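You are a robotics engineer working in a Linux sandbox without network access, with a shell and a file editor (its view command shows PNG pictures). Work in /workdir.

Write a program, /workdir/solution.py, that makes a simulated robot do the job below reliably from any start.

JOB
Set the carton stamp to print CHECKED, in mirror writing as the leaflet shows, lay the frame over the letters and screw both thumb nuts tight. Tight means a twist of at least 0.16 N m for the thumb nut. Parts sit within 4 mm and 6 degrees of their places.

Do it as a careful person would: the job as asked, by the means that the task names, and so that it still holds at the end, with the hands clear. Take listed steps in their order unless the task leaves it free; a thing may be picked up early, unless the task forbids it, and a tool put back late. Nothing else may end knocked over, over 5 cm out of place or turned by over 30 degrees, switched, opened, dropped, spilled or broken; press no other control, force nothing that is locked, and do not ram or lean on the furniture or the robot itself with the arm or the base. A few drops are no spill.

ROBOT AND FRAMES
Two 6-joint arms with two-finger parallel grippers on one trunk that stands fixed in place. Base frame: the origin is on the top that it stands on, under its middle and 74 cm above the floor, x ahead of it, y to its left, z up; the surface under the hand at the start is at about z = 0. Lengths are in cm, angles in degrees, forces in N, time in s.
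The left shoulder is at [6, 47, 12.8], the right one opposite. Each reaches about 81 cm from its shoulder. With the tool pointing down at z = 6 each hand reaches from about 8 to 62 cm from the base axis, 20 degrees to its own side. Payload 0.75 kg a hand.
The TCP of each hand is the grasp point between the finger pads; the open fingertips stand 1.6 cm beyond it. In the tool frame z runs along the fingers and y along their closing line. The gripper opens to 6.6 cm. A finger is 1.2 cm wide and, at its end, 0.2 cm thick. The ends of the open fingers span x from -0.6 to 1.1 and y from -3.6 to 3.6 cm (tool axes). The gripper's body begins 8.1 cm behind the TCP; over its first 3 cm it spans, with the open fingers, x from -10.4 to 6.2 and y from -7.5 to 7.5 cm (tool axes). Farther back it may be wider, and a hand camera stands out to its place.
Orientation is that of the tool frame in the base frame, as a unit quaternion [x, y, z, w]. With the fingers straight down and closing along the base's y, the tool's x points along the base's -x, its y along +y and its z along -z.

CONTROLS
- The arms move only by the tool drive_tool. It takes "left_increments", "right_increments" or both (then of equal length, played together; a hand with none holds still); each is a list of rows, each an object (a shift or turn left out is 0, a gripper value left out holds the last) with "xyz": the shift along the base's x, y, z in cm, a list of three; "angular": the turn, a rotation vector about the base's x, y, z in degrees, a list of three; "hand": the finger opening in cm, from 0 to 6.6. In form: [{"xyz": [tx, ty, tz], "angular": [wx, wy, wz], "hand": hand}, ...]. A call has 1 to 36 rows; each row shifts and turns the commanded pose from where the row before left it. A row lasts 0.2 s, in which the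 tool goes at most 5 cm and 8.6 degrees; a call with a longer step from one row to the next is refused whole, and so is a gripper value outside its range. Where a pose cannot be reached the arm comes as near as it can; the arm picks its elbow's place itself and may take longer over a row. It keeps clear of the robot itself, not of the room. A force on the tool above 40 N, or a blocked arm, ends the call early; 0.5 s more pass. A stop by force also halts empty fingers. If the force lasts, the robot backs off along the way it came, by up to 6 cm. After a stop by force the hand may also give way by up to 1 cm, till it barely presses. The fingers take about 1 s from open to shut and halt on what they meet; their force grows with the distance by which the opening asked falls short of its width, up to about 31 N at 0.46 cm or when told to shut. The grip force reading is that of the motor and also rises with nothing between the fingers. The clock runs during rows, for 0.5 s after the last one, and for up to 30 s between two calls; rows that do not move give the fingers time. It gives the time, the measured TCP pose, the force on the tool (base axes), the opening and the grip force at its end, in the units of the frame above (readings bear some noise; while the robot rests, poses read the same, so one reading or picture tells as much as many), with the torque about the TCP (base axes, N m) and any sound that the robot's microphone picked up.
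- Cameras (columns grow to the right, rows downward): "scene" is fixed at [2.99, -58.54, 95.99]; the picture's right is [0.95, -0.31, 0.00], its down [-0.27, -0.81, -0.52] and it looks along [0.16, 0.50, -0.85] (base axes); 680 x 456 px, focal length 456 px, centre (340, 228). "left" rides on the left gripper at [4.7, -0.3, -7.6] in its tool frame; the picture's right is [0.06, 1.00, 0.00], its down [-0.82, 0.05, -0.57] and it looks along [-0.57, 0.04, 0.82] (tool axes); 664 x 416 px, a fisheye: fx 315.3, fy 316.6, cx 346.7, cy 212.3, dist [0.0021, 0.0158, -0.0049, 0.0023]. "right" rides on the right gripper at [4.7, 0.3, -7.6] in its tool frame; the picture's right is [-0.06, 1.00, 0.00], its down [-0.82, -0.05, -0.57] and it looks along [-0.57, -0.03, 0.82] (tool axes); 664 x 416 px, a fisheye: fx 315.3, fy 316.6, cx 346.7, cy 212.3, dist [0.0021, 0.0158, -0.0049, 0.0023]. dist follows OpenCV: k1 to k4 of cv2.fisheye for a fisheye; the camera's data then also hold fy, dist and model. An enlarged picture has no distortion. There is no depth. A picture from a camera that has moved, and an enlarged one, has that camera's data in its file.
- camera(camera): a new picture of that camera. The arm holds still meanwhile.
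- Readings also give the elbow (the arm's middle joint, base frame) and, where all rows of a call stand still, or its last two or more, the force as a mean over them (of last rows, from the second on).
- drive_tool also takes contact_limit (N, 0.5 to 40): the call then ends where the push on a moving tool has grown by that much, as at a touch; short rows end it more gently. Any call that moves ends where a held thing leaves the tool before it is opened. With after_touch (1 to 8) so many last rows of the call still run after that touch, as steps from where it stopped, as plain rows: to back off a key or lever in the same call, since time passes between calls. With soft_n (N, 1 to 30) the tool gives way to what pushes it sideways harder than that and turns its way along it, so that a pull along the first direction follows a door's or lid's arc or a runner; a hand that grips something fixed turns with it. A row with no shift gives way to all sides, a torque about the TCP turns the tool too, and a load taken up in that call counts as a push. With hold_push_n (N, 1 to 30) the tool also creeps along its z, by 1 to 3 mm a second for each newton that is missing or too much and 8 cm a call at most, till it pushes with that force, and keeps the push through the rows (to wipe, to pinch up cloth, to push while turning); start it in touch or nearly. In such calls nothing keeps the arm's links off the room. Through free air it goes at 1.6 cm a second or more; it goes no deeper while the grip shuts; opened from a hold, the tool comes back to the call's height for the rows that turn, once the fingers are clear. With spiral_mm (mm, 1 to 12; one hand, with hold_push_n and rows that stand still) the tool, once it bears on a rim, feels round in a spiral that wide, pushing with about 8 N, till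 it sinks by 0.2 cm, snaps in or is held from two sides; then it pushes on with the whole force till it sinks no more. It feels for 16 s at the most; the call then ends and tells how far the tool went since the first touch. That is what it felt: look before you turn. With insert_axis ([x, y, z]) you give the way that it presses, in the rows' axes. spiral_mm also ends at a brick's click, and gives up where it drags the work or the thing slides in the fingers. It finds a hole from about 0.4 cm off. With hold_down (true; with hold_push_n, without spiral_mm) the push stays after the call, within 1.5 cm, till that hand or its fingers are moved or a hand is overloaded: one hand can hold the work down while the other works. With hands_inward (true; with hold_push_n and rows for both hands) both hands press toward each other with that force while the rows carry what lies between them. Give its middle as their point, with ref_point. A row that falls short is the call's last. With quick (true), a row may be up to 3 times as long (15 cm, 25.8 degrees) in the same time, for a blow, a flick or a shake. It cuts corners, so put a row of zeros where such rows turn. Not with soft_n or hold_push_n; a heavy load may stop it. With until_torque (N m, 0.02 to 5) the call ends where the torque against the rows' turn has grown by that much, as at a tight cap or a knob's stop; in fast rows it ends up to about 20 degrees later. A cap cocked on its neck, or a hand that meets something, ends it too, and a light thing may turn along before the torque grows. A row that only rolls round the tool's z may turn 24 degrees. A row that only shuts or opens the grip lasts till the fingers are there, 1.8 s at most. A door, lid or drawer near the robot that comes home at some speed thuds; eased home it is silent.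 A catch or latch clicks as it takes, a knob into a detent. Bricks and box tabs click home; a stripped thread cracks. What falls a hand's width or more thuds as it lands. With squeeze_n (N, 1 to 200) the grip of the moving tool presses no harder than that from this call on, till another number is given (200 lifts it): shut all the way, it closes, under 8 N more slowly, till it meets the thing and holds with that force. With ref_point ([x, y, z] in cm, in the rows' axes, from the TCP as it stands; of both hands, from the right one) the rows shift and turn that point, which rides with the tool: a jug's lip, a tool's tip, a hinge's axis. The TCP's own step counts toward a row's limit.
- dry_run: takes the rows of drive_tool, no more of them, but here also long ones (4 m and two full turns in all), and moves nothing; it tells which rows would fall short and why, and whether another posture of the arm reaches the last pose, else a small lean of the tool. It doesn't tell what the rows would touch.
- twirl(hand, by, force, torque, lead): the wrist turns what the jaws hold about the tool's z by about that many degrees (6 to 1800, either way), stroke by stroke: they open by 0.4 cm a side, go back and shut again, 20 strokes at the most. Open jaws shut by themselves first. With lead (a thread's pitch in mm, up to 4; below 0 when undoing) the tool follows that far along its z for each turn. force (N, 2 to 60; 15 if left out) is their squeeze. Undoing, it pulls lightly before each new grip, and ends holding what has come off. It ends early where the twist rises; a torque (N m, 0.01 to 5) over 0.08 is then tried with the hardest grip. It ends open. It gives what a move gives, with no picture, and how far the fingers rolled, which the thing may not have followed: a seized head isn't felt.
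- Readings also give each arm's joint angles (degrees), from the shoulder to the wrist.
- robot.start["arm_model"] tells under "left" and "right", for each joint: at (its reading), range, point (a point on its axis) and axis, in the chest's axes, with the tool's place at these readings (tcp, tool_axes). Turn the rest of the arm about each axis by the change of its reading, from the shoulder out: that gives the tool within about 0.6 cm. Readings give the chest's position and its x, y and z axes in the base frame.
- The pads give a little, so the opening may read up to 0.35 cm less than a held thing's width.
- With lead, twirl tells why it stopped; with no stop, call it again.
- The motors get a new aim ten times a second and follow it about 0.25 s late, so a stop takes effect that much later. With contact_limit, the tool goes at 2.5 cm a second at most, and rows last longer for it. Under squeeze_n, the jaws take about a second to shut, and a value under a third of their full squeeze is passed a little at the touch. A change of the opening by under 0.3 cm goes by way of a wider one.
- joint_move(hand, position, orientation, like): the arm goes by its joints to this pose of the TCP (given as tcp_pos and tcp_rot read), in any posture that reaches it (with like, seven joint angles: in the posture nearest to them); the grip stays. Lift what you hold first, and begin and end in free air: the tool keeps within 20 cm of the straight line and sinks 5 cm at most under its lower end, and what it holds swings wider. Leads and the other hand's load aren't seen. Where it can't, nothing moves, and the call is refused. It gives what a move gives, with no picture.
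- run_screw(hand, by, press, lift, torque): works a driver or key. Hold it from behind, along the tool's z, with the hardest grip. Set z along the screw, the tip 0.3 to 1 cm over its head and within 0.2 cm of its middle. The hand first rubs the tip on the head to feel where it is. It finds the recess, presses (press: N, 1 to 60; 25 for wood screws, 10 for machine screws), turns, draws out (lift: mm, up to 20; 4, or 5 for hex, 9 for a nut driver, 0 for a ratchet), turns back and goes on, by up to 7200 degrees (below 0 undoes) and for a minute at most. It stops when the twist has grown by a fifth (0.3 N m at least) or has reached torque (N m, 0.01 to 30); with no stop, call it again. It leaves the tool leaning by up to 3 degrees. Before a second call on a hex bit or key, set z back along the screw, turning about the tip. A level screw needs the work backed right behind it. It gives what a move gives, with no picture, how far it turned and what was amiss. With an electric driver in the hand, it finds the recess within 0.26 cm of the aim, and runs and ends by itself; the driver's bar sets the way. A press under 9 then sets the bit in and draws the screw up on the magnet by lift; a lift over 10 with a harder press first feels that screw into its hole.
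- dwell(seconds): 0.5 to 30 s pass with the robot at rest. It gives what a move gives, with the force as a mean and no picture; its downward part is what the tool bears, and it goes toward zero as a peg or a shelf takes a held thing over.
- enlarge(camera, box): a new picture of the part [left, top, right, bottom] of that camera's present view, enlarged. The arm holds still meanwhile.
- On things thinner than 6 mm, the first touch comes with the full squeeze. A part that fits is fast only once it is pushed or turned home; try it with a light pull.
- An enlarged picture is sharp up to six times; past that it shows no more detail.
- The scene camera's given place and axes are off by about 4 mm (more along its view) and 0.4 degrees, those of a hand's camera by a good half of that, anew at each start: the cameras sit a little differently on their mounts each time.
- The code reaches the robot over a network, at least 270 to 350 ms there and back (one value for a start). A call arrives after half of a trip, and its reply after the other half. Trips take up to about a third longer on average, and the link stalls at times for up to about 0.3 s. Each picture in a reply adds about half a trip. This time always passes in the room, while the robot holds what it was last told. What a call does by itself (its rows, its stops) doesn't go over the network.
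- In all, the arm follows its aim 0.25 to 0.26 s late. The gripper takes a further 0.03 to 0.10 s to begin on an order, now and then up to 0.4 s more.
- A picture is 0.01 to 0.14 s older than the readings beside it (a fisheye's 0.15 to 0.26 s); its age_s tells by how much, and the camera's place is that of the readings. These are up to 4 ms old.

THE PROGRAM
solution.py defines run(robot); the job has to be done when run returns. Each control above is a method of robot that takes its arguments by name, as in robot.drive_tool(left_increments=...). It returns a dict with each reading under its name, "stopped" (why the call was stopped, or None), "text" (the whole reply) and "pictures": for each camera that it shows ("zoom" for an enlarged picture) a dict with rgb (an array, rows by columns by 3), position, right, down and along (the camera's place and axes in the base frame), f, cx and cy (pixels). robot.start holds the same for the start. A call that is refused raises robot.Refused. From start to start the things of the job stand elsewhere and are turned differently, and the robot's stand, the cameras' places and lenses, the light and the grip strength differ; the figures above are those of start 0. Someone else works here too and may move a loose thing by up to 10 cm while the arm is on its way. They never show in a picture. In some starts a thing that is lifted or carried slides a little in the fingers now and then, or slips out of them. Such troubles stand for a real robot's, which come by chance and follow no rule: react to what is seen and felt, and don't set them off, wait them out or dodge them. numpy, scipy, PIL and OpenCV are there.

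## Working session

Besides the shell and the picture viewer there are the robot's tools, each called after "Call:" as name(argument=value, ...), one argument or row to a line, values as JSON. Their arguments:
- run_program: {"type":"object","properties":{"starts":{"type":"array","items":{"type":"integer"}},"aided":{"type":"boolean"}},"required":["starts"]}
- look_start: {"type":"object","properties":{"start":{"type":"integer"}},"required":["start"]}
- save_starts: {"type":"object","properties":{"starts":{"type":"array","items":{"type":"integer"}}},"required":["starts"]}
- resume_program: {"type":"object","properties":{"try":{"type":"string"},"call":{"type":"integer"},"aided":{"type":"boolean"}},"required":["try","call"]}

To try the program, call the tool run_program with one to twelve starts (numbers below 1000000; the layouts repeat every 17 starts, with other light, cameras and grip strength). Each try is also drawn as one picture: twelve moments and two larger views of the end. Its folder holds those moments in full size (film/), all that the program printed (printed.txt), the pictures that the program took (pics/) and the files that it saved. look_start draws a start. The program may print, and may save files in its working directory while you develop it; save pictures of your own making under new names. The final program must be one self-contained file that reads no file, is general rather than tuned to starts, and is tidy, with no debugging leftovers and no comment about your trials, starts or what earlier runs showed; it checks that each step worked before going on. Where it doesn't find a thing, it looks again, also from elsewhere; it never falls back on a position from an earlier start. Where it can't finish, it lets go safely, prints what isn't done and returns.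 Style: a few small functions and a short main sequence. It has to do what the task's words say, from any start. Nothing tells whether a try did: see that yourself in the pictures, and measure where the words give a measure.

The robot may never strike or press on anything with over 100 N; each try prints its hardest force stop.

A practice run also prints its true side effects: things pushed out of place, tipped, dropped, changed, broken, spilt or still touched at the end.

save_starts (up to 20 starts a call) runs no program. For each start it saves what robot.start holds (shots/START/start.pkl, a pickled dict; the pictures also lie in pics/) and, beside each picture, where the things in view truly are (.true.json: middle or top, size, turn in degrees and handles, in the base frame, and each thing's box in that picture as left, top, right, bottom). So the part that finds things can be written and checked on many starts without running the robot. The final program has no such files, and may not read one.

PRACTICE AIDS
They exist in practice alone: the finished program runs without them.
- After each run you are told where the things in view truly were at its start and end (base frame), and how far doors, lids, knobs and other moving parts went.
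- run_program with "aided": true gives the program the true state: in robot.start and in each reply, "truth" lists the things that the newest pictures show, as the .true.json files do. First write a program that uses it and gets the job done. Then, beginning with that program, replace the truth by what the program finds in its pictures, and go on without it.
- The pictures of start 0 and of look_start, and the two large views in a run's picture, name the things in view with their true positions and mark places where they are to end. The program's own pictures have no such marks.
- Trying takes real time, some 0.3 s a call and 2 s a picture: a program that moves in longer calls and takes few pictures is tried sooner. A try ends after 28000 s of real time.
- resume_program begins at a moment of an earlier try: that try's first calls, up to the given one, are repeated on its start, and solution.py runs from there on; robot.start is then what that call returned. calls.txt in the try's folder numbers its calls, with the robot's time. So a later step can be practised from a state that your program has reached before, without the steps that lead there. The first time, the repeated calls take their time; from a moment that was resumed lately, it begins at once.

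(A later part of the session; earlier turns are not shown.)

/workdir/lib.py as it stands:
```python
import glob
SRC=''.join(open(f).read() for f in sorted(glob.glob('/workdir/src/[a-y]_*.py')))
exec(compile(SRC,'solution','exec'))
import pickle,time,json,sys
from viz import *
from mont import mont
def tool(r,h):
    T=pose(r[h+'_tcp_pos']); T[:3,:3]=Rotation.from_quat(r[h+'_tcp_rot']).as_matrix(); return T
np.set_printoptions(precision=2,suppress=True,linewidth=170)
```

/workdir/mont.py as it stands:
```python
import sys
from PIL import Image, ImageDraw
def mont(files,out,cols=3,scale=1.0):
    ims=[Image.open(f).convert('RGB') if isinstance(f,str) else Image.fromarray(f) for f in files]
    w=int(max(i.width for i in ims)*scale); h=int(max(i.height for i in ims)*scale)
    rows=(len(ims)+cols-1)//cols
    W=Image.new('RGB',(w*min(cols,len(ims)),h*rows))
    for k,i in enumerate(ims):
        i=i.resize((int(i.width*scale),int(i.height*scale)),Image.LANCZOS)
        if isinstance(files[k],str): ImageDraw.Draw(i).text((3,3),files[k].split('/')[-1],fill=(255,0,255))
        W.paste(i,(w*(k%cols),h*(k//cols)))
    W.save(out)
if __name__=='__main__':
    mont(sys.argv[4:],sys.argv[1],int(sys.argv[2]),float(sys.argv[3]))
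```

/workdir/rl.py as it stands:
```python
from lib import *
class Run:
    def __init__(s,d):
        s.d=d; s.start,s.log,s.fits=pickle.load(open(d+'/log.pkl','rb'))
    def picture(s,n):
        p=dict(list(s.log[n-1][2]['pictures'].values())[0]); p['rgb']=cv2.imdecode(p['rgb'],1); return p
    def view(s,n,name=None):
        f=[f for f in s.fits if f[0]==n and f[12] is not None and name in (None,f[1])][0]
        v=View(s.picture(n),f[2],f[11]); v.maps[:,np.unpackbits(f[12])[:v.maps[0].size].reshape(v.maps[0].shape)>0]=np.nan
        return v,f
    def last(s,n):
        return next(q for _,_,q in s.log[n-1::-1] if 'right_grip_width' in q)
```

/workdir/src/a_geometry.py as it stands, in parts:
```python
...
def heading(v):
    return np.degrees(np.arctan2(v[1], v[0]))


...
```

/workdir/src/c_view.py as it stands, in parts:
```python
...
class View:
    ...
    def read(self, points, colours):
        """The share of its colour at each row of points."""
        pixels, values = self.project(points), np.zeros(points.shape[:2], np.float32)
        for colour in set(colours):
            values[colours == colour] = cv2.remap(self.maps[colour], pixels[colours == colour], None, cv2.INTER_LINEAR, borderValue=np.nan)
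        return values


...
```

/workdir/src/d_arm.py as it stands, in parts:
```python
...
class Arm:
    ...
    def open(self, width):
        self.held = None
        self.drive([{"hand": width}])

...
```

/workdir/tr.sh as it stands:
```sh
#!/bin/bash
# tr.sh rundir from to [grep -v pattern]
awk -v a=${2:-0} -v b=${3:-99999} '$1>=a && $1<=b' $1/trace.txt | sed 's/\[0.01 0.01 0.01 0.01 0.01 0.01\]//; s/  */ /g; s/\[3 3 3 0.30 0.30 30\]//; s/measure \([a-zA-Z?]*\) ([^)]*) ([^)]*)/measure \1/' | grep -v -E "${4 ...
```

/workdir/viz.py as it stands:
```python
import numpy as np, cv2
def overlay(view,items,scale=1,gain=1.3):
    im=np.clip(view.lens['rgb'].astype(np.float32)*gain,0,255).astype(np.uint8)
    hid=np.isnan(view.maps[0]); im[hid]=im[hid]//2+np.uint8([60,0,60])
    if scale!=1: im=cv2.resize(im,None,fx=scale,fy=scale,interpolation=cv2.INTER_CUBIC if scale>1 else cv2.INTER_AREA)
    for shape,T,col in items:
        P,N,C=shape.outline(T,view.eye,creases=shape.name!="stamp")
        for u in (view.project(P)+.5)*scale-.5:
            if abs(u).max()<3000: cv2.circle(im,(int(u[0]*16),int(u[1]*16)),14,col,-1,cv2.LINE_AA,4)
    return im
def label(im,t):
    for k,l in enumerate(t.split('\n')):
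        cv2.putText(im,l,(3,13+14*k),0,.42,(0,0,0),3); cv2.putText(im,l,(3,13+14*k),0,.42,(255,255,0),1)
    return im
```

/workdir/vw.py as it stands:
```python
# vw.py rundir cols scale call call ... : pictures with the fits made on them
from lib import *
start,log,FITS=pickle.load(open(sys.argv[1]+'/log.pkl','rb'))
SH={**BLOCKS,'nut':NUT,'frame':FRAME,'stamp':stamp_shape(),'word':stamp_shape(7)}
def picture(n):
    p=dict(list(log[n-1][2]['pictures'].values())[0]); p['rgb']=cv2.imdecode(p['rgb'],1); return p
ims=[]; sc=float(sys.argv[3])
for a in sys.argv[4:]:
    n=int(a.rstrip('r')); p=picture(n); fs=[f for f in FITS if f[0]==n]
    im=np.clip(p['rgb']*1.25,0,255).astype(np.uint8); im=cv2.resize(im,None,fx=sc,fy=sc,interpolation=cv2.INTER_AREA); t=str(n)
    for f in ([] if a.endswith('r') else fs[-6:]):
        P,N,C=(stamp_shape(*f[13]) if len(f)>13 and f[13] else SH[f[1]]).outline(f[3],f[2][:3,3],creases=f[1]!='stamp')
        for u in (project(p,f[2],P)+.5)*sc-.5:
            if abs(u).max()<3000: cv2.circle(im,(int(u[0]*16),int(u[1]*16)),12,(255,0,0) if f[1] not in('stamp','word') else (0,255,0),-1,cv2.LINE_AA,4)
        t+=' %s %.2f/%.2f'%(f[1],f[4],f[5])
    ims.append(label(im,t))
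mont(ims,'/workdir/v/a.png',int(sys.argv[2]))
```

```bash
cd /workdir && ls runs/014_start33/pics | head -80 | tr '\n' ' '; ./tr.sh runs/014_start33 195 226 "read_letter|recognise" 200 | tail -40; tail -3 runs/014_start33/calls.txt
```

```text
000_left.json 000_left.png 000_right.json 000_right.png 000_scene.json 000_scene.png 003_right.json 003_right.png 005_right.json 005_right.png 008_right.json 008_right.png 010_right.json 010_right.png 013_right.json 013_right.png 015_right.json 015_right.png 020_left.json 020_left.png 022_left.json 022_left.png 025_left.json 025_left.png 027_left.json 027_left.png 029_left.json 029_left.png 032_left.json 032_left.png 039_zoom.json 039_zoom.png 044_zoom.json 044_zoom.png 050_zoom.json 050_zoom.png 055_zoom.json 055_zoom.png 060_zoom.json 060_zoom.png 062_zoom.json 062_zoom.png 065_zoom.json 065_zoom.png 068_zoom.json 068_zoom.png 075_zoom.json 075_zoom.png 081_zoom.json 081_zoom.png 090_zoom.json 090_zoom.png 096_zoom.json 096_zoom.png 103_zoom.json 103_zoom.png 108_zoom.json 108_zoom.png 110_zoom.json 110_zoom.png 113_zoom.json 113_zoom.png 116_zoom.json 116_zoom.png 123_zoom.json 123_zoom.png 131_zoom.json 131_zoom.png 136_zoom.json 136_zoom.png 141_zoom.json 141_zoom.png 148_zoom.json 148_zoom.png 150_zoom.json 150_zoom.png 153_zoom.json 153_zoom.png 156_zoom.json 156_zoom.png  195 331.2 measure E (31.56 1.20 1.19 y-57.6 t0.0)  = (31.55 1.17 1.19 y-57.6 t0.1) #195 sh0.93 e [-0.12 0.21 -0.14 0.64 -1.2 -3.39]
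 195 331.2 inspect right E(31.31 1.13 1.19 y-56.0 t0.9) = None #195
 195 331.2 < approach = Pick(2.65 right hand(0.49 0.00 1.18 y180.0 t170.0) True) 
 195 331.2 > pick E(31.55 1.17 1.19 y-57.6 t0.1) Pick(2.65 right hand(0.49 0.00 1.18 y180.0 t170.0) True)
 198 336.3 move right (32.08 0.34 5.13 y122.4 t169.9) 0.15 = None n3 miss [-0.1 0.06 0.1 0.3 -0.15 0.08] F [-2.2, -3.7, 0.5]
 199 336.3 measure E (31.53 1.13 1.17 y-57.6 t0.0)  = (31.51 1.12 1.21 y-57.6 t0.1) #199 sh0.82 e [-0.16 0.19 -0.12 0.56 -1.12 -3.24]
 199 336.3 inspect right E(31.55 1.17 1.19 y-57.6 t0.1) = None #199
 205 344.3 move right (31.78 0.70 2.39 y122.4 t170.0) 0.10 = None n6 miss [ 0.06 -0.02 0.11 -0.06 0.11 -0.05] F [0.3, 1.7, -0.9]
 206 345.7 close right = None w 2.67
 208 347.1 measure_held right = None #208 sh0.70 grip [ 0.21 0.01 1.39 -0.44 -9.93 -0.3 ]
 208 347.1 < pick = None 
 211 353.9 move right (20.11 -12.98 14.99 y90.0 t170.1) 0.50 = None n1 miss [ 0.05 0.15 -0.55 -0.61 0.81 0.1 ] F [0.5, 0.6, 0.0]
 212 353.9 measure_held right = None #212 sh0.72 grip [ 0.2 0.01 1.42 -0.49 -9.87 -0.42]
 212 353.9 measure stamp (20.10 -10.32 9.10 y-89.7 t0.0) [0.02 0.02 0.02 0.10 0.10 0.10] 1.00 = (20.12 -10.32 9.10 y-89.6 t0.0) #212 sh0.89 e [-0.08 0.26 -0.03 0.87 -1.18 -3.42]
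 212 353.9 observe right = (2.45 0.03 5.12 y0.0 t0.8) [2.45 0.03 5.12 0.74 0.36 0.02]
 213 356.8 move right (20.14 -12.98 12.82 y89.9 t170.1) 0.30 = None n1 miss [ 0.23 0.09 0.1 -0.3 -0.12 0.12] F [0.9, 0.5, 1.5]
 215 358.8 move right (20.14 -12.88 12.12 y89.9 t170.1) 0.09 = None n2 miss [-0.02 0.05 0.06 -0.05 -0.2 0.09] F [-0.3, -0.2, 1.3]
 216 358.8 measure_held right = None #216 sh0.78 grip [ 0.2 0.01 1.43 -0.23 -9.58 -0.28]
 216 358.8 measure stamp (20.12 -10.32 9.10 y-89.6 t0.0) [0.02 0.02 0.02 0.10 0.10 0.10] 1.00 = (20.11 -10.32 9.10 y-89.7 t0.0) #216 sh0.95 e [-0.07 0.25 -0.02 0.86 -1.06 -3.38]
 216 358.8 observe right = (2.19 0.13 1.64 y-0.3 t0.7) [ 2.19 0.13 1.64 -0.68 0.1 -0.31]
 222 365.8 move right (20.12 -12.87 12.13 y90.0 t170.4) 0.09 = None n6 miss [ 0.12 0.06 0.1 0.09 -0.33 -0.36] F [-0.6, 1.6, -0.9]
 223 365.8 measure_held right = None #223 sh0.78 grip [ 0.2 0.01 1.43 -0.1 -9.58 -0.26]
 223 365.8 measure stamp (20.12 -10.32 9.10 y-89.7 t0.0) [0.02 0.02 0.02 0.10 0.10 0.10] 1.00 = (20.11 -10.32 9.10 y-89.7 t0.0) #223 sh0.95 e [-0.06 0.25 -0.01 0.89 -0.98 -3.4 ]
 223 365.8 observe right = (2.21 -0.06 1.61 y0.3 t0.6) [ 2.21 -0.06 1.61 -0.54 -0.31 0.29]
 224 369.8 press right 4 12 = None tool (20.13 -12.72 10.97 y90.4 t169.1) F [-1.4, -1.1, 4.8] | 
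 225 369.8 measure_held right = None #225 sh0.73 grip [ 0.26 -0. 1.4 0.38 -7.04 -0.09]
 225 369.8 measure stamp (20.12 -10.32 9.10 y-89.7 t0.0) [0.02 0.02 0.02 0.10 0.10 0.10] 1.00 = (20.12 -10.33 9.10 y-89.7 t0.0) #225 sh0.95 e [-0.07 0.25 -0.01 0.9 -0.91 -3.35]
 225 369.8 observe right = (1.93 0.06 0.59 y0.3 t3.7) [ 1.93 0.06 0.59 -0.37 3.68 0.26]
 226 374.2 press right 3 14 [-0.01 1. -0. ] = None tool (20.12 -12.32 10.97 y90.3 t169.0) F [-1.3, -5.1, 7.0] | 
578 1049.5 s drive_tool
579 1049.9 s camera
580 1065.3 s drive_tool
```

```bash
cd /workdir && python3 - <<'F'
from lib import *
ims=[label(cv2.imread(f'runs/014_start33/pics/{n}_zoom.png')[...,::-1].copy(),str(n)) for n in (227,230)]
print([i.shape for i in ims]); print(open('runs/014_start33/pics/230_zoom.json').read())
mont(ims,'/workdir/v/a.png',2)
F
```

```text
[ WARN:0@0.492] global loadsave.cpp:275 findDecoder imread_('runs/014_start33/pics/227_zoom.png'): can't open/read file: check file path/integrity
Traceback (most recent call last):
  File "<stdin>", line 2, in <module>
TypeError: 'NoneType' object is not subscriptable
```

```bash
cd /workdir && ls runs/014_start33/pics | tr '\n' ' ' | tail -c 300; ls runs/014_start33/film; df -h /workdir | tail -1; du -sh runs
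```

```text
ht.json 608_right.png 610_right.json 610_right.png 612_right.json 612_right.png 614_right.json 614_right.png 617_right.json 617_right.png 621_left.json 621_left.png 623_left.json 623_left.png 625_left.json 625_left.png 627_left.json 627_left.png 629_left.json 629_left.png 631_left.json 631_left.png 00_0s.png
01_64s.png
02_91s.png
03_139s.png
04_198s.png
05_246s.png
06_340s.png
07_423s.png
08_601s.png
09_827s.png
10_918s.png
11_1065s.png
/dev/vda        252G  4.4G   77G   6% /
2.9G	runs
```

```bash
cd /workdir && ls runs/014_start33/pics | grep png | tr '\n' ' ' | cut -c 400-1500; sed -n 222,234p runs/014_start33/calls.txt
```

```text
13_zoom.png 116_zoom.png 123_zoom.png 131_zoom.png 136_zoom.png 141_zoom.png 148_zoom.png 150_zoom.png 153_zoom.png 156_zoom.png 162_zoom.png 165_zoom.png 170_zoom.png 175_left.png 188_zoom.png 190_zoom.png 200_zoom.png 204_zoom.png 213_zoom.png 215_zoom.png 217_zoom.png 221_zoom.png 226_zoom.png 230_zoom.png 240_zoom.png 244_zoom.png 249_zoom.png 256_zoom.png 258_zoom.png 260_zoom.png 263_zoom.png 269_right.png 271_right.png 274_right.png 276_right.png 279_right.png 281_right.png 283_right.png 285_right.png 290_left.png 292_left.png 294_left.png 296_left.png 298_left.png 300_left.png 305_right.png 307_right.png 309_right.png 311_right.png 313_right.png 315_right.png 320_left.png 322_left.png 324_left.png 326_left.png 328_left.png 330_left.png 336_left.png 338_left.png 342_right.png 344_right.png 346_right.png 348_right.png 350_right.png 353_right.png 357_left.png 359_left.png 361_left.png 363_left.png 365_left.png 367_left.png 372_right.png 374_right.png 376_right.png 378_right.png 380_right.png 382_right.png 386_left.png 388_left.png 390_left.png 393_left.png 395_left.png 397_left.p
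222 365.8 s drive_tool
223 366.1 s enlarge
224 369.8 s drive_tool
225 370.1 s enlarge
226 374.2 s drive_tool
227 374.5 s enlarge
228 376.1 s drive_tool
229 377.5 s drive_tool
230 377.9 s enlarge
231 379.4 s drive_tool
232 380.9 s drive_tool
233 382.1 s drive_tool
234 386.1 s drive_tool
```

```bash
cd /workdir && python3 - <<'F'
from lib import *
ims=[label(cv2.imread(f'runs/014_start33/pics/{n}_zoom.png')[...,::-1].copy(),str(n)) for n in (260,263)]
print([i.shape for i in ims]); print(open('runs/014_start33/pics/263_zoom.json').read())
mont(ims,'/workdir/v/a.png',2)
F
```

```text
[(664, 664, 3), (664, 664, 3)]
{"position": [20.35, -8.92, 22.9], "right": [0.999, 0.0104, -0.0429], "down": [0.0286, -0.8924, 0.4503], "along": [-0.0337, -0.4511, -0.8918], "f": 863.5, "cx": 344.8, "cy": 599.2, "age_s": 0.162}
```

View /workdir/v/a.png

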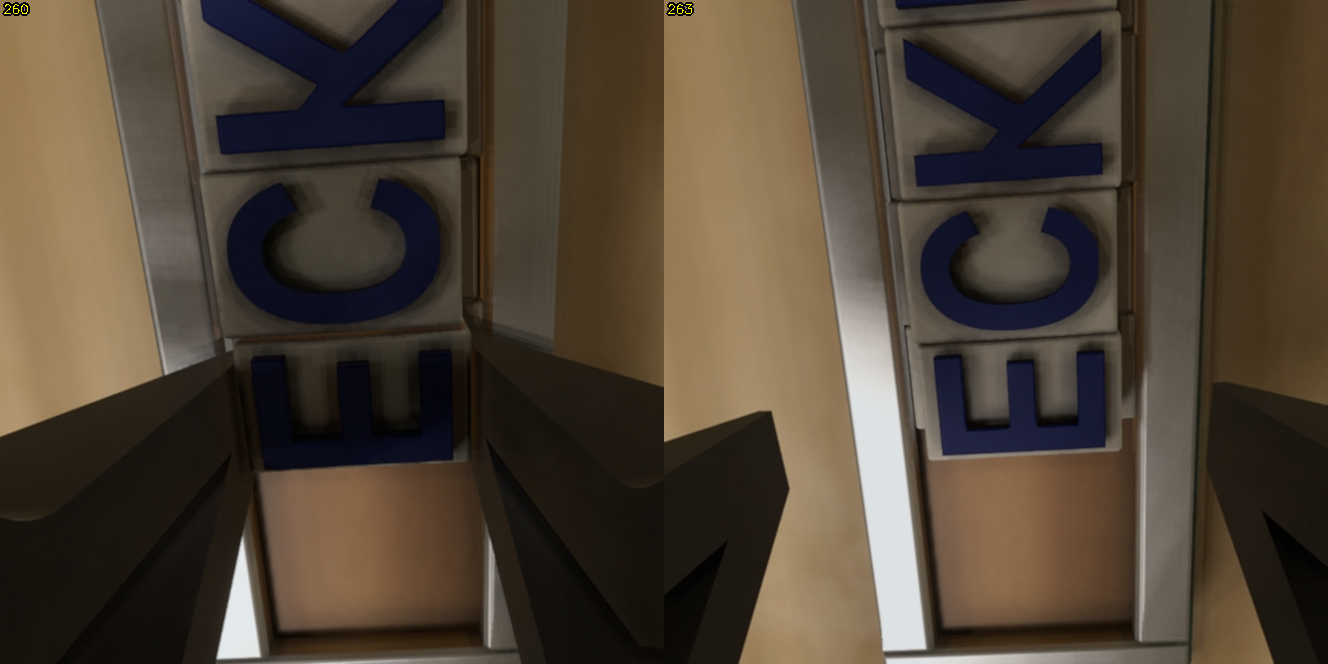

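```bash
cd /workdir && grep -h " check " runs/014*/trace.txt | grep -v '!' | sed 's/.*check [a-z]* \([A-Za-z]*\)(.*#/\1 /' | grep -v nut | sort | awk '{print}' | cut -c1-100
```

```text
  56  108.9   check  right D(-5.56 0.05 0.70 y-0.0 t0.4) (-5.56 0.00 0.75 y0.0 t0.0) [0.60 0.25 0.30
  57  112.9   check  left D(-5.39 -0.07 0.62 y-0.1 t5.2) (-5.56 0.00 0.75 y0.0 t0.0) [0.60 0.25 0.30
  58  109.7   check  left D(-5.50 -0.05 0.67 y0.8 t1.0) (-5.56 0.00 0.75 y0.0 t0.0) [0.60 0.25 0.30 
  61  107.0   check  right D(-5.55 0.07 0.72 y0.0 t0.4) (-5.56 0.00 0.75 y0.0 t0.0) [0.60 0.25 0.30 
  68  122.0   check  right D(-5.59 0.05 0.72 y-0.0 t0.3) (-5.56 0.00 0.75 y0.0 t0.0) [0.60 0.25 0.30
  72  122.9   check  left D(-5.47 -0.04 0.68 y-0.3 t0.7) (-5.56 0.00 0.75 y0.0 t0.0) [0.60 0.25 0.30
  83  155.8   check  left E(-3.61 -0.04 0.66 y0.8 t0.4) (-3.76 0.00 0.75 y0.0 t0.0) [0.60 0.25 0.30 
  90  160.6   check  right E(-3.76 0.04 0.67 y-0.0 t0.9) (-3.76 0.00 0.75 y0.0 t0.0) [0.60 0.25 0.30
  96  178.0   check  right D(-5.46 0.01 0.70 y-0.4 t3.6) (-5.56 0.00 0.75 y0.0 t0.0) [0.60 0.25 0.30
  97  167.2   check  left E(-3.70 -0.19 0.91 y-0.6 t1.5) (-3.76 0.00 0.75 y0.0 t0.0) [0.60 0.25 0.30
 106  180.0   check  right E(-3.87 0.07 0.66 y-0.2 t0.3) (-3.76 0.00 0.75 y0.0 t0.0) [0.60 0.25 0.30
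 112  195.8   check  right D(-5.53 0.05 0.73 y-0.2 t0.6) (-5.56 0.00 0.75 y0.0 t0.0) [0.60 0.25 0.30
 118  209.2   check  left K(-2.00 -0.12 0.73 y-2.5 t3.4) (-2.01 0.00 0.75 y0.0 t0.0) [0.60 0.25 0.30
 132  224.2   check  left K(-2.03 -0.14 0.75 y-2.3 t2.9) (-2.01 0.00 0.75 y0.0 t0.0) [0.60 0.25 0.30
 135  234.2   check  right E(-3.80 0.03 0.70 y0.2 t0.8) (-3.76 0.00 0.75 y0.0 t0.0) [0.60 0.25 0.30 
 137  234.2   check  right E(-3.81 0.02 0.72 y0.2 t1.8) (-3.76 0.00 0.75 y0.0 t0.0) [0.60 0.25 0.30 
 137  239.4   check  right E(-3.77 0.03 0.66 y0.1 t3.8) (-3.76 0.00 0.75 y0.0 t0.0) [0.60 0.25 0.30 
 152  256.6   check  left C(-0.09 -0.00 0.58 y0.7 t2.7) (-0.20 0.00 0.75 y0.0 t0.0) [0.60 0.25 0.30 
 154  266.9   check  right K(-1.89 0.05 0.70 y0.0 t2.7) (-2.01 0.00 0.75 y0.0 t0.0) [0.60 0.25 0.30 
 162  271.7   check  right K(-1.93 0.11 0.69 y0.8 t3.9) (-2.01 0.00 0.75 y0.0 t0.0) [0.60 0.25 0.30 
 170  297.9   check  right E(-3.78 0.03 0.76 y-0.2 t0.8) (-3.76 0.00 0.75 y0.0 t0.0) [0.60 0.25 0.30
 190  324.2   check  right C(-0.07 0.09 0.51 y0.2 t2.3) (-0.20 0.00 0.75 y0.0 t0.0) [0.60 0.25 0.30 
 193  326.4   check  right K(-1.90 0.12 0.65 y1.6 t4.5) (-2.01 0.00 0.75 y0.0 t0.0) [0.60 0.25 0.30 
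 203  343.4   check  left E(1.50 -0.12 0.84 y-1.1 t4.3) (1.51 0.00 0.75 y0.0 t0.0) [0.60 0.25 0.30 5
 207  352.4   check  right K(-2.14 0.09 0.63 y0.1 t1.1) (-2.01 0.00 0.75 y0.0 t0.0) [0.60 0.25 0.30 
 218  372.6   check  right C(-0.17 0.04 0.66 y0.3 t3.3) (-0.20 0.00 0.75 y0.0 t0.0) [0.60 0.25 0.30 
 234  402.4   check  right K(-2.08 0.02 0.68 y-0.1 t0.6) (-2.01 0.00 0.75 y0.0 t0.0) [0.60 0.25 0.30
 241  394.5   check  right C(-0.29 0.04 0.72 y0.3 t1.0) (-0.20 0.00 0.75 y0.0 t0.0) [0.60 0.25 0.30 
 246  418.6   check  right E(1.43 0.03 0.72 y0.2 t0.6) (1.51 0.00 0.75 y0.0 t0.0) [0.60 0.25 0.30 5 
 250  411.5   check  right C(-0.13 0.07 0.55 y-0.2 t1.6) (-0.20 0.00 0.75 y0.0 t0.0) [0.60 0.25 0.30
 258  419.5   check  right C(0.03 0.06 0.67 y0.3 t0.8) (-0.20 0.00 0.75 y0.0 t0.0) [0.60 0.25 0.30 5
 277  459.8   check  right H(3.26 0.07 0.67 y-179.6 t1.6) (3.35 0.00 0.75 y180.0 t0.0) [0.60 0.25 0.
 295  488.4   check  right E(1.61 -0.01 0.70 y-0.6 t0.6) (1.51 0.00 0.75 y0.0 t0.0) [0.60 0.25 0.30 
 306  503.1   check  left C(5.33 -0.03 0.69 y-0.4 t1.3) (5.26 0.00 0.75 y0.0 t0.0) [0.60 0.25 0.30 5
 308  533.5   check  right H(3.55 -0.04 0.46 y-2.0 t4.1) (3.35 0.00 0.75 y0.0 t0.0) [0.60 0.25 0.30 
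 311  522.4   check  right C(-0.25 0.01 0.75 y-0.1 t0.4) (-0.20 0.00 0.75 y0.0 t0.0) [0.60 0.25 0.30
 322  526.0   check  right E(1.42 -0.00 0.68 y-0.2 t0.5) (1.51 0.00 0.75 y0.0 t0.0) [0.60 0.25 0.30 
 334  544.4   check  right frame(-0.03 -0.07 0.67 y179.9 t3.3) (0.00 0.00 0.20 y180.0 t0.0) [0.35 0.
 364  614.4   check  right E(1.55 0.05 0.75 y-0.1 t1.1) (1.51 0.00 0.75 y0.0 t0.0) [0.60 0.25 0.30 5
 364  616.0   check  right E(1.61 0.00 0.69 y-0.0 t0.9) (1.51 0.00 0.75 y0.0 t0.0) [0.60 0.25 0.30 5
 365  597.5   check  right H(3.41 0.01 0.60 y0.1 t4.9) (3.35 0.00 0.75 y0.0 t0.0) [0.60 0.25 0.30 5 
 369  633.6   check  right C(5.41 0.03 0.61 y-0.4 t1.4) (5.26 0.00 0.75 y0.0 t0.0) [0.60 0.25 0.30 5
 391  637.9   check  right H(3.25 0.03 0.62 y-0.3 t1.5) (3.35 0.00 0.75 y0.0 t0.0) [0.60 0.25 0.30 5
 392  670.9   check  right frame(-0.10 0.02 0.59 y179.8 t0.7) (0.00 0.00 0.20 y180.0 t0.0) [0.35 0.2
 396  663.6   check  right H(3.21 0.03 0.67 y-179.4 t0.9) (3.35 0.00 0.75 y180.0 t0.0) [0.60 0.25 0.
 412  702.2   check  right H(3.46 -0.05 0.51 y-0.9 t2.1) (3.35 0.00 0.75 y0.0 t0.0) [0.60 0.25 0.30 
 434  702.4   check  right C(5.31 0.07 0.82 y0.2 t0.6) (5.26 0.00 0.75 y0.0 t0.0) [0.60 0.25 0.30 5 
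 450  738.4   check  right C(5.40 0.06 0.52 y-0.5 t1.3) (5.26 0.00 0.75 y0.0 t0.0) [0.60 0.25 0.30 5
 456  755.3   check  right C(5.35 0.02 0.73 y0.1 t0.7) (5.26 0.00 0.75 y0.0 t0.0) [0.60 0.25 0.30 5 
 468  751.7   check  right frame(-0.41 0.06 0.80 y179.9 t1.2) (0.00 0.00 0.20 y180.0 t0.0) [0.35 0.2
 479  803.1   check  right C(5.33 -0.06 0.74 y0.0 t2.6) (5.26 0.00 0.75 y0.0 t0.0) [0.60 0.25 0.30 5
 498  801.6   check  right frame(0.01 0.00 0.89 y0.2 t1.2) (0.00 0.00 0.20 y0.0 t0.0) [0.35 0.25 0.3
 529  869.2   check  right frame(0.01 0.13 0.91 y-0.3 t0.4) (0.00 0.00 0.20 y0.0 t0.0) [0.35 0.25 0.
```

```bash
cd /workdir && grep -h " check " runs/014*/trace.txt | grep -v '! check' | sed -E 's/.*check +[a-z]+ ([A-Za-z]+)\(.*#/\1 /' | sort | python3 -c "
import sys,re,numpy as np,collections
np.set_printoptions(precision=2,suppress=True,linewidth=200)
D=collections.defaultdict(list)
for l in sys.stdin:
    n=l.split()[0]; v=[float(x) for x in re.findall(r'-?\d+\.\d*',l)]; D['L' if len(n)==1 else n].append(v)
for k,v in D.items():
    v=np.array(v); print(k,len(v)); print(np.percentile(v,[0,5,50,95,100],axis=0))
"
```

```text
L 48
[[ 0.79 -0.09 -0.11 -0.17 -4.38 -3.11 -1.19]
 [ 0.81 -0.05 -0.1  -0.12 -4.31 -2.4  -1.05]
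 [ 0.89  0.01  0.01 -0.04 -0.07 -0.08  0.03]
 [ 0.94  0.13  0.07  0.05  0.83  0.65  0.62]
 [ 0.96  0.32  0.11  0.08  2.93  0.93  1.  ]]
frame 5
[[ 0.94 -0.23 -0.05 -0.06  0.13 -0.52 -0.13]
 [ 0.94 -0.2  -0.05 -0.05  0.13 -0.49 -0.12]
 [ 0.95 -0.05  0.02 -0.01  0.26 -0.31 -0.03]
 [ 0.95  0.02  0.09  0.01  0.41  0.44  0.2 ]
 [ 0.95  0.03  0.11  0.01  0.43  0.5   0.25]]
nut 99
[[ 0.9  -0.09 -0.1  -0.08 -1.08 -1.07 -0.16]
 [ 0.91 -0.07 -0.07  0.03 -0.9  -0.75 -0.1 ]
 [ 0.93  0.03  0.01  0.32 -0.41 -0.18  0.  ]
 [ 0.95  0.15  0.09  0.61  0.02  0.58  0.09]
 [ 0.95  0.17  0.11  0.68  0.38  1.16  0.15]]
```

```bash
cd /workdir && for s in 23 29 17 21; do echo == $s; grep -n -B5 -E "! (set_letter|lay_frame|screw_nut) .*(slipped|turned too|way)" runs/014_start$s/trace.txt | sed 's/  */ /g' | cut -c1-210; done
```

```text
== 23
289- 269 441.7 > set_down right (1.51 0.00 0.75 y0.0 t0.0)
290- 273 453.9 STOPPED drive_tool stopped in row 8 (right hand): the held thing left the tool; the commanded pose is now the measured one
291- 273 453.9 SOUND ['heard: thud']
292- 273 453.9 ! move the E has slipped out of the fingers
293- 273 453.9 ! set_down the E has slipped out of the fingers
294: 273 453.9 ! set_letter the E has slipped out of the fingers
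--
577- 539 902.2 move right (20.93 -19.24 1.39 y-8.8 t165.0) 0.10 = None n3 miss [ 0.12 0.11 -0.12 0.01 -0.21 -0.12] F [-2.8, -3.8, 12.3]
578- 540 903.4 close right = None w 2.38
579- 542 904.8 measure_held right = None #542 sh0.54 grip [ -0.01 -0.08 1.33 0.42 -15.23 0.2 ]
580- 542 904.8 < pick = None 
581- 543 906.6 STOPPED drive_tool stopped in row 1 (right hand): the held thing left the tool; the commanded pose is now the measured one
582: 543 906.6 ! screw_nut the nut has slipped out of the fingers
== 29
123- 126 222.4 inspect left E(13.82 25.24 1.18 y-34.0 t0.1) = None #126
124- 128 226.1 move left (13.39 25.57 2.35 y-34.3 t170.1) 0.10 = None n2 miss [0.02 0.06 0.07 0.14 0.05 0.18] F [-0.7, -0.9, 1.4]
125- 129 227.6 close left = None w 2.68
126- 131 229.0 measure_held left = None #131 sh0.78 grip [ 0.16 0.01 1.1 0.16 -11. -0.22]
127- 131 229.0 < pick = None 
128: 131 229.0 ! set_letter the E has turned too far in the fingers
--
249- 251 428.1 < pick = None 
250- 251 428.1 > set_down left (-0.20 0.00 0.75 y0.0 t0.0)
251- 253 434.3 SOUND ['heard: thud']
252- 255 435.9 STOPPED drive_tool stopped in row 1 (left hand): the held thing left the tool; the commanded pose is now the measured one
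253- 255 435.9 ! set_down the C has slipped out of the fingers
254: 255 435.9 ! set_letter the C has slipped out of the fingers
--
466- 464 771.3 move right (39.25 -35.77 3.03 y83.5 t180.0) 0.10 = None n1 miss [ 0.06 -0.04 -0.01 -0.04 -0.11 -0.11] F [0.8, 0.2, 0.0]
467- 465 773.3 close right = None w 5.12
468- 467 774.7 measure_held right = None #467 sh0.98 grip [ 0.21 0.02 1.37 -0.52 0.57 0.29]
469- 467 774.7 < pick = None 
470- 469 783.0 STOPPED drive_tool stopped in row 25 (right hand): the held thing left the tool; the commanded pose is now the measured one
471: 469 783.0 ! lay_frame the frame has slipped out of the fingers
== 17
83- 79 143.2 inspect left E(32.06 29.04 1.66 y6.9 t0.0) = None #79
84- 81 147.1 move left (31.60 28.95 2.80 y6.8 t170.0) 0.10 = None n2 miss [-0.07 -0.02 -0. 0.1 0.26 -0.27] F [1.3, -1.2, 0.7]
85- 82 148.3 close left = None w 2.66
86- 84 149.8 measure_held left = None #84 sh0.68 grip [ 0.19 0.01 1.13 -0.24 -10.35 -0.07]
87- 84 149.8 < pick = None 
88: 84 149.8 ! set_letter the E has turned too far in the fingers
== 21
534- 540 979.2 roll right 288 8 0.10 = None tool (19.94 9.59 12.90 y-127.4 t179.9) j6 23 w 0.01 twist 0.02 F [0.8, 1.1, 4.8]
535- 547 992.1 move right (20.39 10.75 12.60 y40.0 t180.0) 0.30 = None n6 miss [-0.46 1.53 -0.3 -0.13 -0.36 0.14] F [0.3, -5.4, 4.1]
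536- 548 992.1 measure stamp (20.32 0.75 9.10 y-90.0 t0.0) [0.02 0.02 0.02 0.10 0.10 0.10] 1.00 = (20.31 0.75 9.10 y-90.0 t0.0) #548 sh0.90 e [ 0.65 0.38 0.15 -1.52 -0.41 -0.95]
537- 548 992.1 check right nut(-10.00 0.07 1.55 y-0.0 t0.5) (-9.95 0.00 1.00 y0.0 t0.0) [0.30 0.30 0.90 8 8 180] = None #548 sh0.92 miss [-0.04 0.02 0.55 -1.08 0.05 -0.03]
538- 552 997.1 ! move something is in the hand's way
539: 552 997.1 ! screw_nut something is in the hand's way
```

View /workdir/runs/014_start29/film.png

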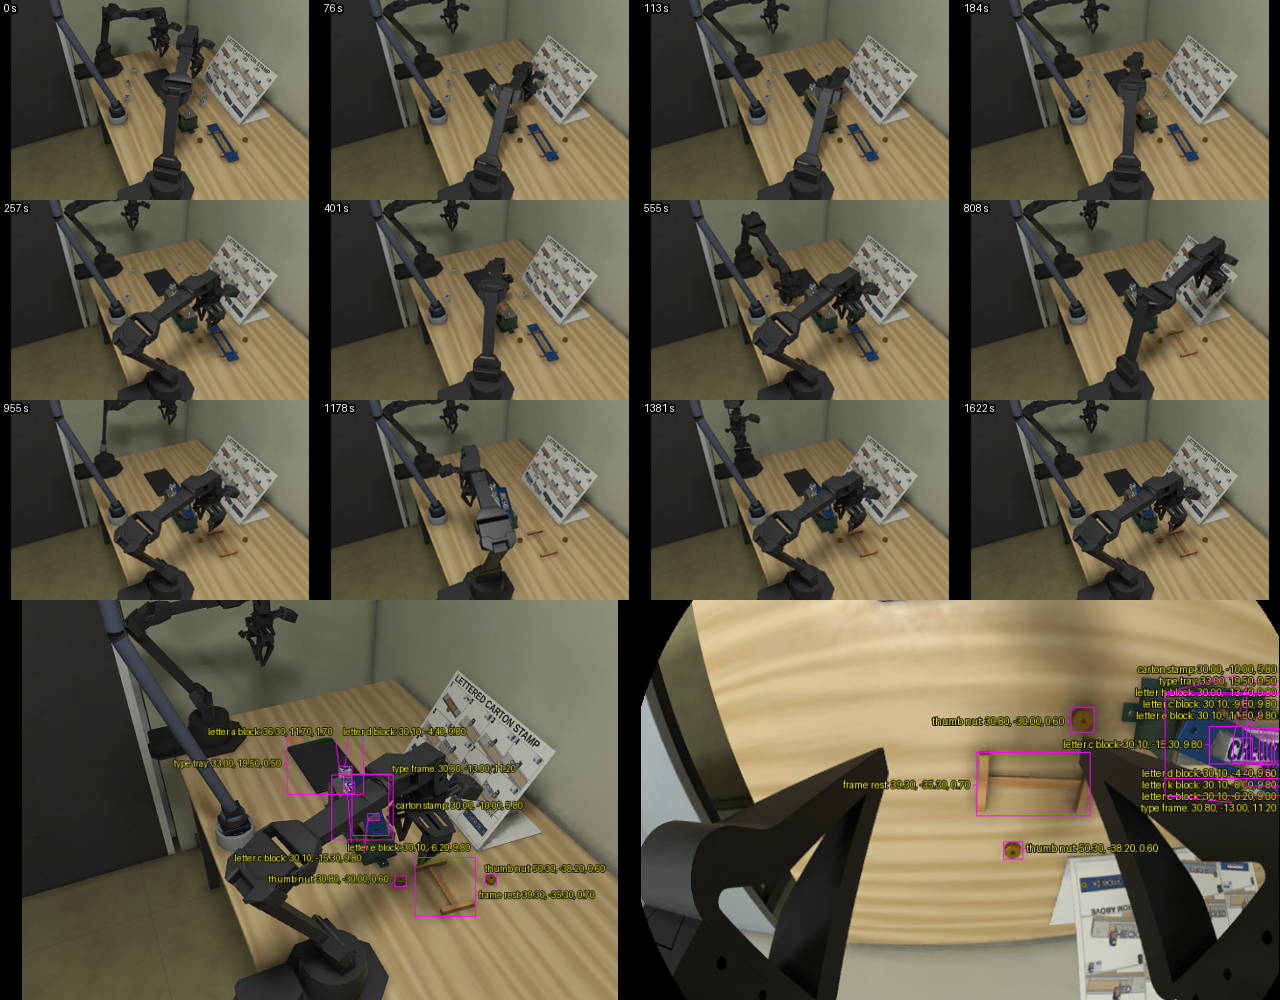

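```bash
cd /workdir && ./tr.sh runs/014_start21 495 575 "read_letter|recognise|measure stamp" 200
```

```text
 495 911.9 measure nut (17.66 -36.69 0.63 y-2.4 t0.0)  = (17.64 -36.68 0.70 y3.4 t0.0) #495 sh0.95 e [ 0.71 0.07 0.24 -0.45 1.56 -0.34]
 495 911.9 inspect right nut(17.55 -36.62 0.67 y-2.5 t0.0) = None #495
 501 919.1 move right (18.07 -36.66 1.93 y-176.6 t165.0) 0.10 = None n6 miss [-0.25 -0.1 -0.53 -0.16 -0.11 1.58] F [0.2, 0.9, 2.3]
 502 920.6 close right = None w 2.36
 504 922.0 measure_held right = None #504 sh0.92 grip [ 0.12 0.01 1.85 0.71 -16.52 -1.22]
 504 922.0 < pick = None 
 510 932.3 move right (20.49 10.08 15.64 y108.9 t163.5) 0.50 = None n4 miss [-0.02 -0. -0.35 -0.54 0.09 0.14] F [-0.5, -1.3, -1.4]
 511 932.3 measure_held right = None #511 sh0.94 grip [ 0.1 0.02 1.88 0.77 -17.04 -1.23]
 511 932.3 observe right = (-10.01 -0.09 5.08 y20.0 t0.1) [-10.01 -0.09 5.08 0.13 0.01 20.04]
 512 935.0 move right (20.49 10.07 13.97 y108.9 t162.9) 0.30 = None n1 miss [-0.04 -0.09 -0.34 -0.15 0.22 0.07] F [0.7, 4.8, -0.1]
 518 941.1 move right (20.49 10.07 13.27 y108.9 t162.9) 0.09 = None n6 miss [-0.02 0.1 -0.07 0.21 -0.04 0.01] F [-0.6, -0.4, -1.0]
 519 941.1 measure_held right = None #519 sh0.94 grip [ 0.1 0.02 1.88 0.65 -17.43 -1.28]
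 519 941.1 observe right = (-9.84 -0.01 2.49 y20.2 t0.6) [-9.84 -0.01 2.49 0.21 -0.57 20.21]
 520 944.9 press right 4 12 = None tool (20.55 10.18 12.38 y109.0 t162.1) F [1.7, -1.4, 7.6] | 
 521 944.9 measure_held right = None #521 sh0.93 grip [ 0.08 0.02 1.75 0.73 -18.16 -1.29]
 521 944.9 observe right = (-10.01 0.10 1.66 y20.0 t0.9) [-10.01 0.1 1.66 0.88 -0.07 19.99]
 531 964.1 move right (20.42 10.76 12.71 y40.0 t180.0) 0.30 = None n7 miss [-0.32 1.41 -0.14 -0.16 -0.29 0.68] F [2.0, 4.3, 6.1]
 532 964.1 check right nut(-10.01 0.10 1.66 y20.0 t0.9) (-9.95 0.00 1.00 y0.0 t0.0) [0.30 0.30 0.90 8 8 180] = None #532 sh0.94 miss [-0.05 0.07 0.55 -0.49 0.2 -0.02]
 538 970.8 move right (20.39 10.75 12.10 y40.0 t180.0) 0.10 = None n6 miss [-0.08 1.28 -0.85 -0.28 -0.27 -0.12] F [0.1, -3.2, 5.8]
 539 974.0 close right 12 = None w 0.01
 540 979.2 roll right 288 8 0.10 = None tool (19.94 9.59 12.90 y-127.4 t179.9) j6 23 w 0.01 twist 0.02 F [0.8, 1.1, 4.8]
 547 992.1 move right (20.39 10.75 12.60 y40.0 t180.0) 0.30 = None n6 miss [-0.46 1.53 -0.3 -0.13 -0.36 0.14] F [0.3, -5.4, 4.1]
 548 992.1 check right nut(-10.00 0.07 1.55 y-0.0 t0.5) (-9.95 0.00 1.00 y0.0 t0.0) [0.30 0.30 0.90 8 8 180] = None #548 sh0.92 miss [-0.04 0.02 0.55 -1.08 0.05 -0.03]
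 552 997.1 ! move something is in the hand's way
 552 997.1 ! screw_nut something is in the hand's way
 552 997.1 > recover (-9.95 0.00 1.00 y0.0 t0.0)
 554 999.5 > look_around [20.84 9.28 0. ]
 561 1017.6 < look_around = None 
 561 1017.6 < recover = None 
 561 1017.6 > screw_nut nut (-9.95 0.00 1.00 y0.0 t0.0)
 564 1024.2 move left (20.34 10.74 12.60 y-110.0 t180.0) 0.30 = None n2 miss [-0.03 0.02 0.3 -0.33 -0.17 -0.51] F [1.2, -0.7, 1.9]
 565 1024.2 check left nut(-9.99 0.02 1.55 y-0.0 t1.1) (-9.95 0.00 1.00 y0.0 t0.0) [0.30 0.30 0.90 8 8 180] = None #565 sh0.95 miss [-0.04 0.09 0.55 -0.05 -0.4 -0.05]
 565 1024.2 move left (20.38 10.75 12.10 y-109.9 t180.0) 0.10 = None n0 miss [-0.01 0.06 -0.16 -0.2 0.11 -0.29] F None
 566 1027.3 close left 12 = None w 2.38
 567 1036.1 roll left 288 8 0.10 = None tool (20.35 10.60 12.14 y-37.3 t178.2) j6 -144 w 2.35 twist 0.02 F [0.5, -2.3, 3.8]
 571 1047.8 move left (20.38 10.75 12.60 y-109.9 t180.0) 0.30 = None n3 miss [ 0.01 0.02 -0.02 -0.15 -0.26 -0.33] F [2.0, -3.5, 0.1]
 572 1047.8 check left nut(-9.99 0.09 1.55 y-0.1 t0.4) (-9.95 0.00 1.00 y0.0 t0.0) [0.30 0.30 0.90 8 8 180] = None #572 sh0.95 miss [-0.02 0.08 0.48 -0.24 -0.12 -0.15]
 574 1050.7 move left (20.37 10.74 12.03 y-109.9 t180.0) 0.10 = None n2 miss [-0.02 -0.05 -0.13 0.33 -0.04 -0.01] F [0.9, -1.4, 0.1]
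 575 1052.7 close left 12 = None w 2.44
```

```bash
cd /workdir && ./tr.sh runs/014_start23 58 135 "recognise|measure stamp|measure_held|move" 190 | head -70
```

```text
 58 103.7 observe right = (-5.55 0.07 0.72 y0.0 t0.4) [-5.55 0.07 0.72 -0.26 0.26 0.02]
 61 107.0 check right D(-5.55 0.07 0.72 y0.0 t0.4) (-5.56 0.00 0.75 y0.0 t0.0) [0.60 0.25 0.30 5 5 5] = None #61 sh0.89 miss [-0.02 0.07 -0.04 -0.58 0.15 0.28]
 61 107.0 < set_letter = None 
 61 107.0 > set_letter E (-3.76 0.00 0.75 y0.0 t0.0)
 61 107.0 > find E (-3.76 0.00 0.75 y0.0 t0.0)
 61 107.0 < find = E(45.15 -6.44 1.20 y-90.8 t0.6) 
 61 107.0 > approach E(45.15 -6.44 1.20 y-90.8 t0.6) (-3.76 0.00 0.75 y0.0 t0.0)
 67 119.6 read_letter [45.15 -6.44 2.55] = E(44.94 -6.35 1.47 y-93.1 t0.9) sh0.94 bl0.92 seen1.00 #67
 68 119.6 ! inspect the E is not where it was seen
 68 119.6 ! approach the E is not where it was seen
 68 119.6 ! set_letter the E is not where it was seen
 68 119.6 > recover (-3.76 0.00 0.75 y0.0 t0.0)
 70 125.7 > look_around [45.05 -8.11 0. ]
 76 135.7 < look_around = None 
 76 135.7 < recover = None 
 76 135.7 > set_letter E (-3.76 0.00 0.75 y0.0 t0.0)
 76 135.7 > find E (-3.76 0.00 0.75 y0.0 t0.0)
 76 135.7 < find = E(44.99 -6.37 1.10 y-92.1 t1.6) 
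 76 135.7 > approach E(44.99 -6.37 1.10 y-92.1 t1.6) (-3.76 0.00 0.75 y0.0 t0.0)
 81 147.2 read_letter [44.99 -6.37 2.45] = E(44.90 -6.41 1.37 y-93.1 t0.8) sh0.92 bl0.92 seen1.00 #81
 82 147.2 ! inspect the E is not where it was seen
 82 147.2 ! approach the E is not where it was seen
 82 147.2 ! set_letter the E is not where it was seen
 82 147.2 > recover (-3.76 0.00 0.75 y0.0 t0.0)
 84 153.0 > look_around [44.7 -7.99 0. ]
 90 163.1 < look_around = None 
 90 163.1 < recover = None 
 90 163.1 > set_letter E (-3.76 0.00 0.75 y0.0 t0.0)
 90 163.1 > find E (-3.76 0.00 0.75 y0.0 t0.0)
 90 163.1 < find = E(44.93 -6.41 1.16 y-92.3 t1.9) 
 90 163.1 > approach E(44.93 -6.41 1.16 y-92.3 t1.9) (-3.76 0.00 0.75 y0.0 t0.0)
 94 173.6 read_letter [44.93 -6.41 2.51] = E(44.94 -6.36 1.38 y-93.0 t0.9) sh0.93 bl0.92 seen1.00 #94
 95 173.6 ! inspect the E is not where it was seen
 95 173.6 ! approach the E is not where it was seen
 95 173.6 ! set_letter the E is not where it was seen
 95 173.6 > recover (-3.76 0.00 0.75 y0.0 t0.0)
 97 179.2 > look_around [44.97 -7.89 0. ]
 103 189.3 < look_around = None 
 103 189.3 < recover = None 
 103 189.3 > set_letter E (-3.76 0.00 0.75 y0.0 t0.0)
 103 189.3 > find E (-3.76 0.00 0.75 y0.0 t0.0)
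 103 189.3 < find = E(44.94 -6.40 1.12 y-92.1 t2.0) 
 103 189.3 > approach E(44.94 -6.40 1.12 y-92.1 t2.0) (-3.76 0.00 0.75 y0.0 t0.0)
 107 199.6 read_letter [44.94 -6.4 2.47] = E(44.93 -6.38 1.40 y-93.0 t0.9) sh0.94 bl0.92 seen1.00 #107
 107 199.6 measure E (44.93 -6.38 1.40 y-93.0 t0.0)  = (45.01 -6.41 1.39 y-93.0 t0.1) #107 sh0.92 e [-0.06 0.23 -0.11 -0.75 -3.15 0.9 ]
 107 199.6 inspect right E(44.94 -6.40 1.12 y-92.1 t2.0) = None #107
 107 199.6 < approach = Pick(1.52 right hand(0.49 0.00 1.18 y180.0 t170.0) True) 
 107 199.6 > pick E(45.01 -6.41 1.39 y-93.0 t0.1) Pick(1.52 right hand(0.49 0.00 1.18 y180.0 t170.0) True)
 110 204.3 measure E (45.04 -6.43 1.35 y-93.0 t0.0)  = (45.04 -6.43 1.35 y-93.0 t0.0) #110 sh0.86 e [-0.07 0.22 -0.12 -0.77 -3.19 1.1 ]
 110 204.3 inspect right E(45.01 -6.41 1.39 y-93.0 t0.1) = None #110
 116 212.3 close right = None w 2.69
 118 213.7 < pick = None 
 123 220.3 observe right = (-3.14 -0.09 4.52 y0.5 t0.6) [-3.14 -0.09 4.52 0.63 0.01 0.48]
 130 228.1 observe right = (-3.25 -0.06 1.48 y-0.3 t0.5) [-3.25 -0.06 1.48 -0.47 -0.18 -0.32]
 131 231.9 press right 4 12 = None tool (30.18 -12.19 10.84 y90.2 t169.1) F [-1.4, -2.6, 9.9] | 
 132 231.9 observe right = (-3.66 0.02 0.65 y0.1 t2.9) [-3.66 0.02 0.65 0.65 2.83 0.05]
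 133 236.1 press right 3 14 [-0. 1. -0.] = None tool (30.21 -12.07 10.83 y90.4 t169.5) F [-3.0, -5.1, 9.7] | 
 134 236.1 observe right = (-3.77 0.03 0.66 y0.1 t3.8) [-3.77 0.03 0.66 0.54 3.71 0.05]
```

```bash
cd /workdir && python3 vw.py runs/014_start23 3 0.75 67 81 107 && python3 - <<'F'
from rl import *
r=Run('runs/014_start23')
for f in r.fits:
    if f[0] in (67,81,94,107): print(f[0],f[1],f[3][:3,3],'start',f[7][:3,3],heading(f[7][:3,0]).round(),'%.2f %.2f %.2f'%f[4:7])
F
```

```text
67 E [44.94 -6.35  1.47] start [44.95 -6.34  1.2 ] -90.0 0.93 0.92 1.00
67 E [44.94 -6.29  1.47] start [44.94 -6.35  1.47] -93.0 0.72 0.47 1.00
81 E [44.9  -6.41  1.37] start [44.89 -6.37  1.1 ] -90.0 0.94 0.92 1.00
81 E [44.91 -6.35  1.4 ] start [44.9  -6.41  1.37] -93.0 0.71 0.47 1.00
94 E [44.94 -6.36  1.38] start [44.93 -6.31  1.16] -90.0 0.93 0.92 1.00
94 E [44.95 -6.29  1.45] start [44.94 -6.36  1.38] -93.0 0.78 0.47 1.00
107 E [44.93 -6.38  1.4 ] start [44.94 -6.4   1.12] -96.0 0.92 0.92 1.00
107 E [44.93 -6.38  1.4 ] start [44.93 -6.38  1.4 ] -93.0 0.92 0.92 1.00
107 E [44.93 -6.38  1.4 ] start [44.93 -6.38  1.4 ] -93.0 0.92 0.92 1.00
```

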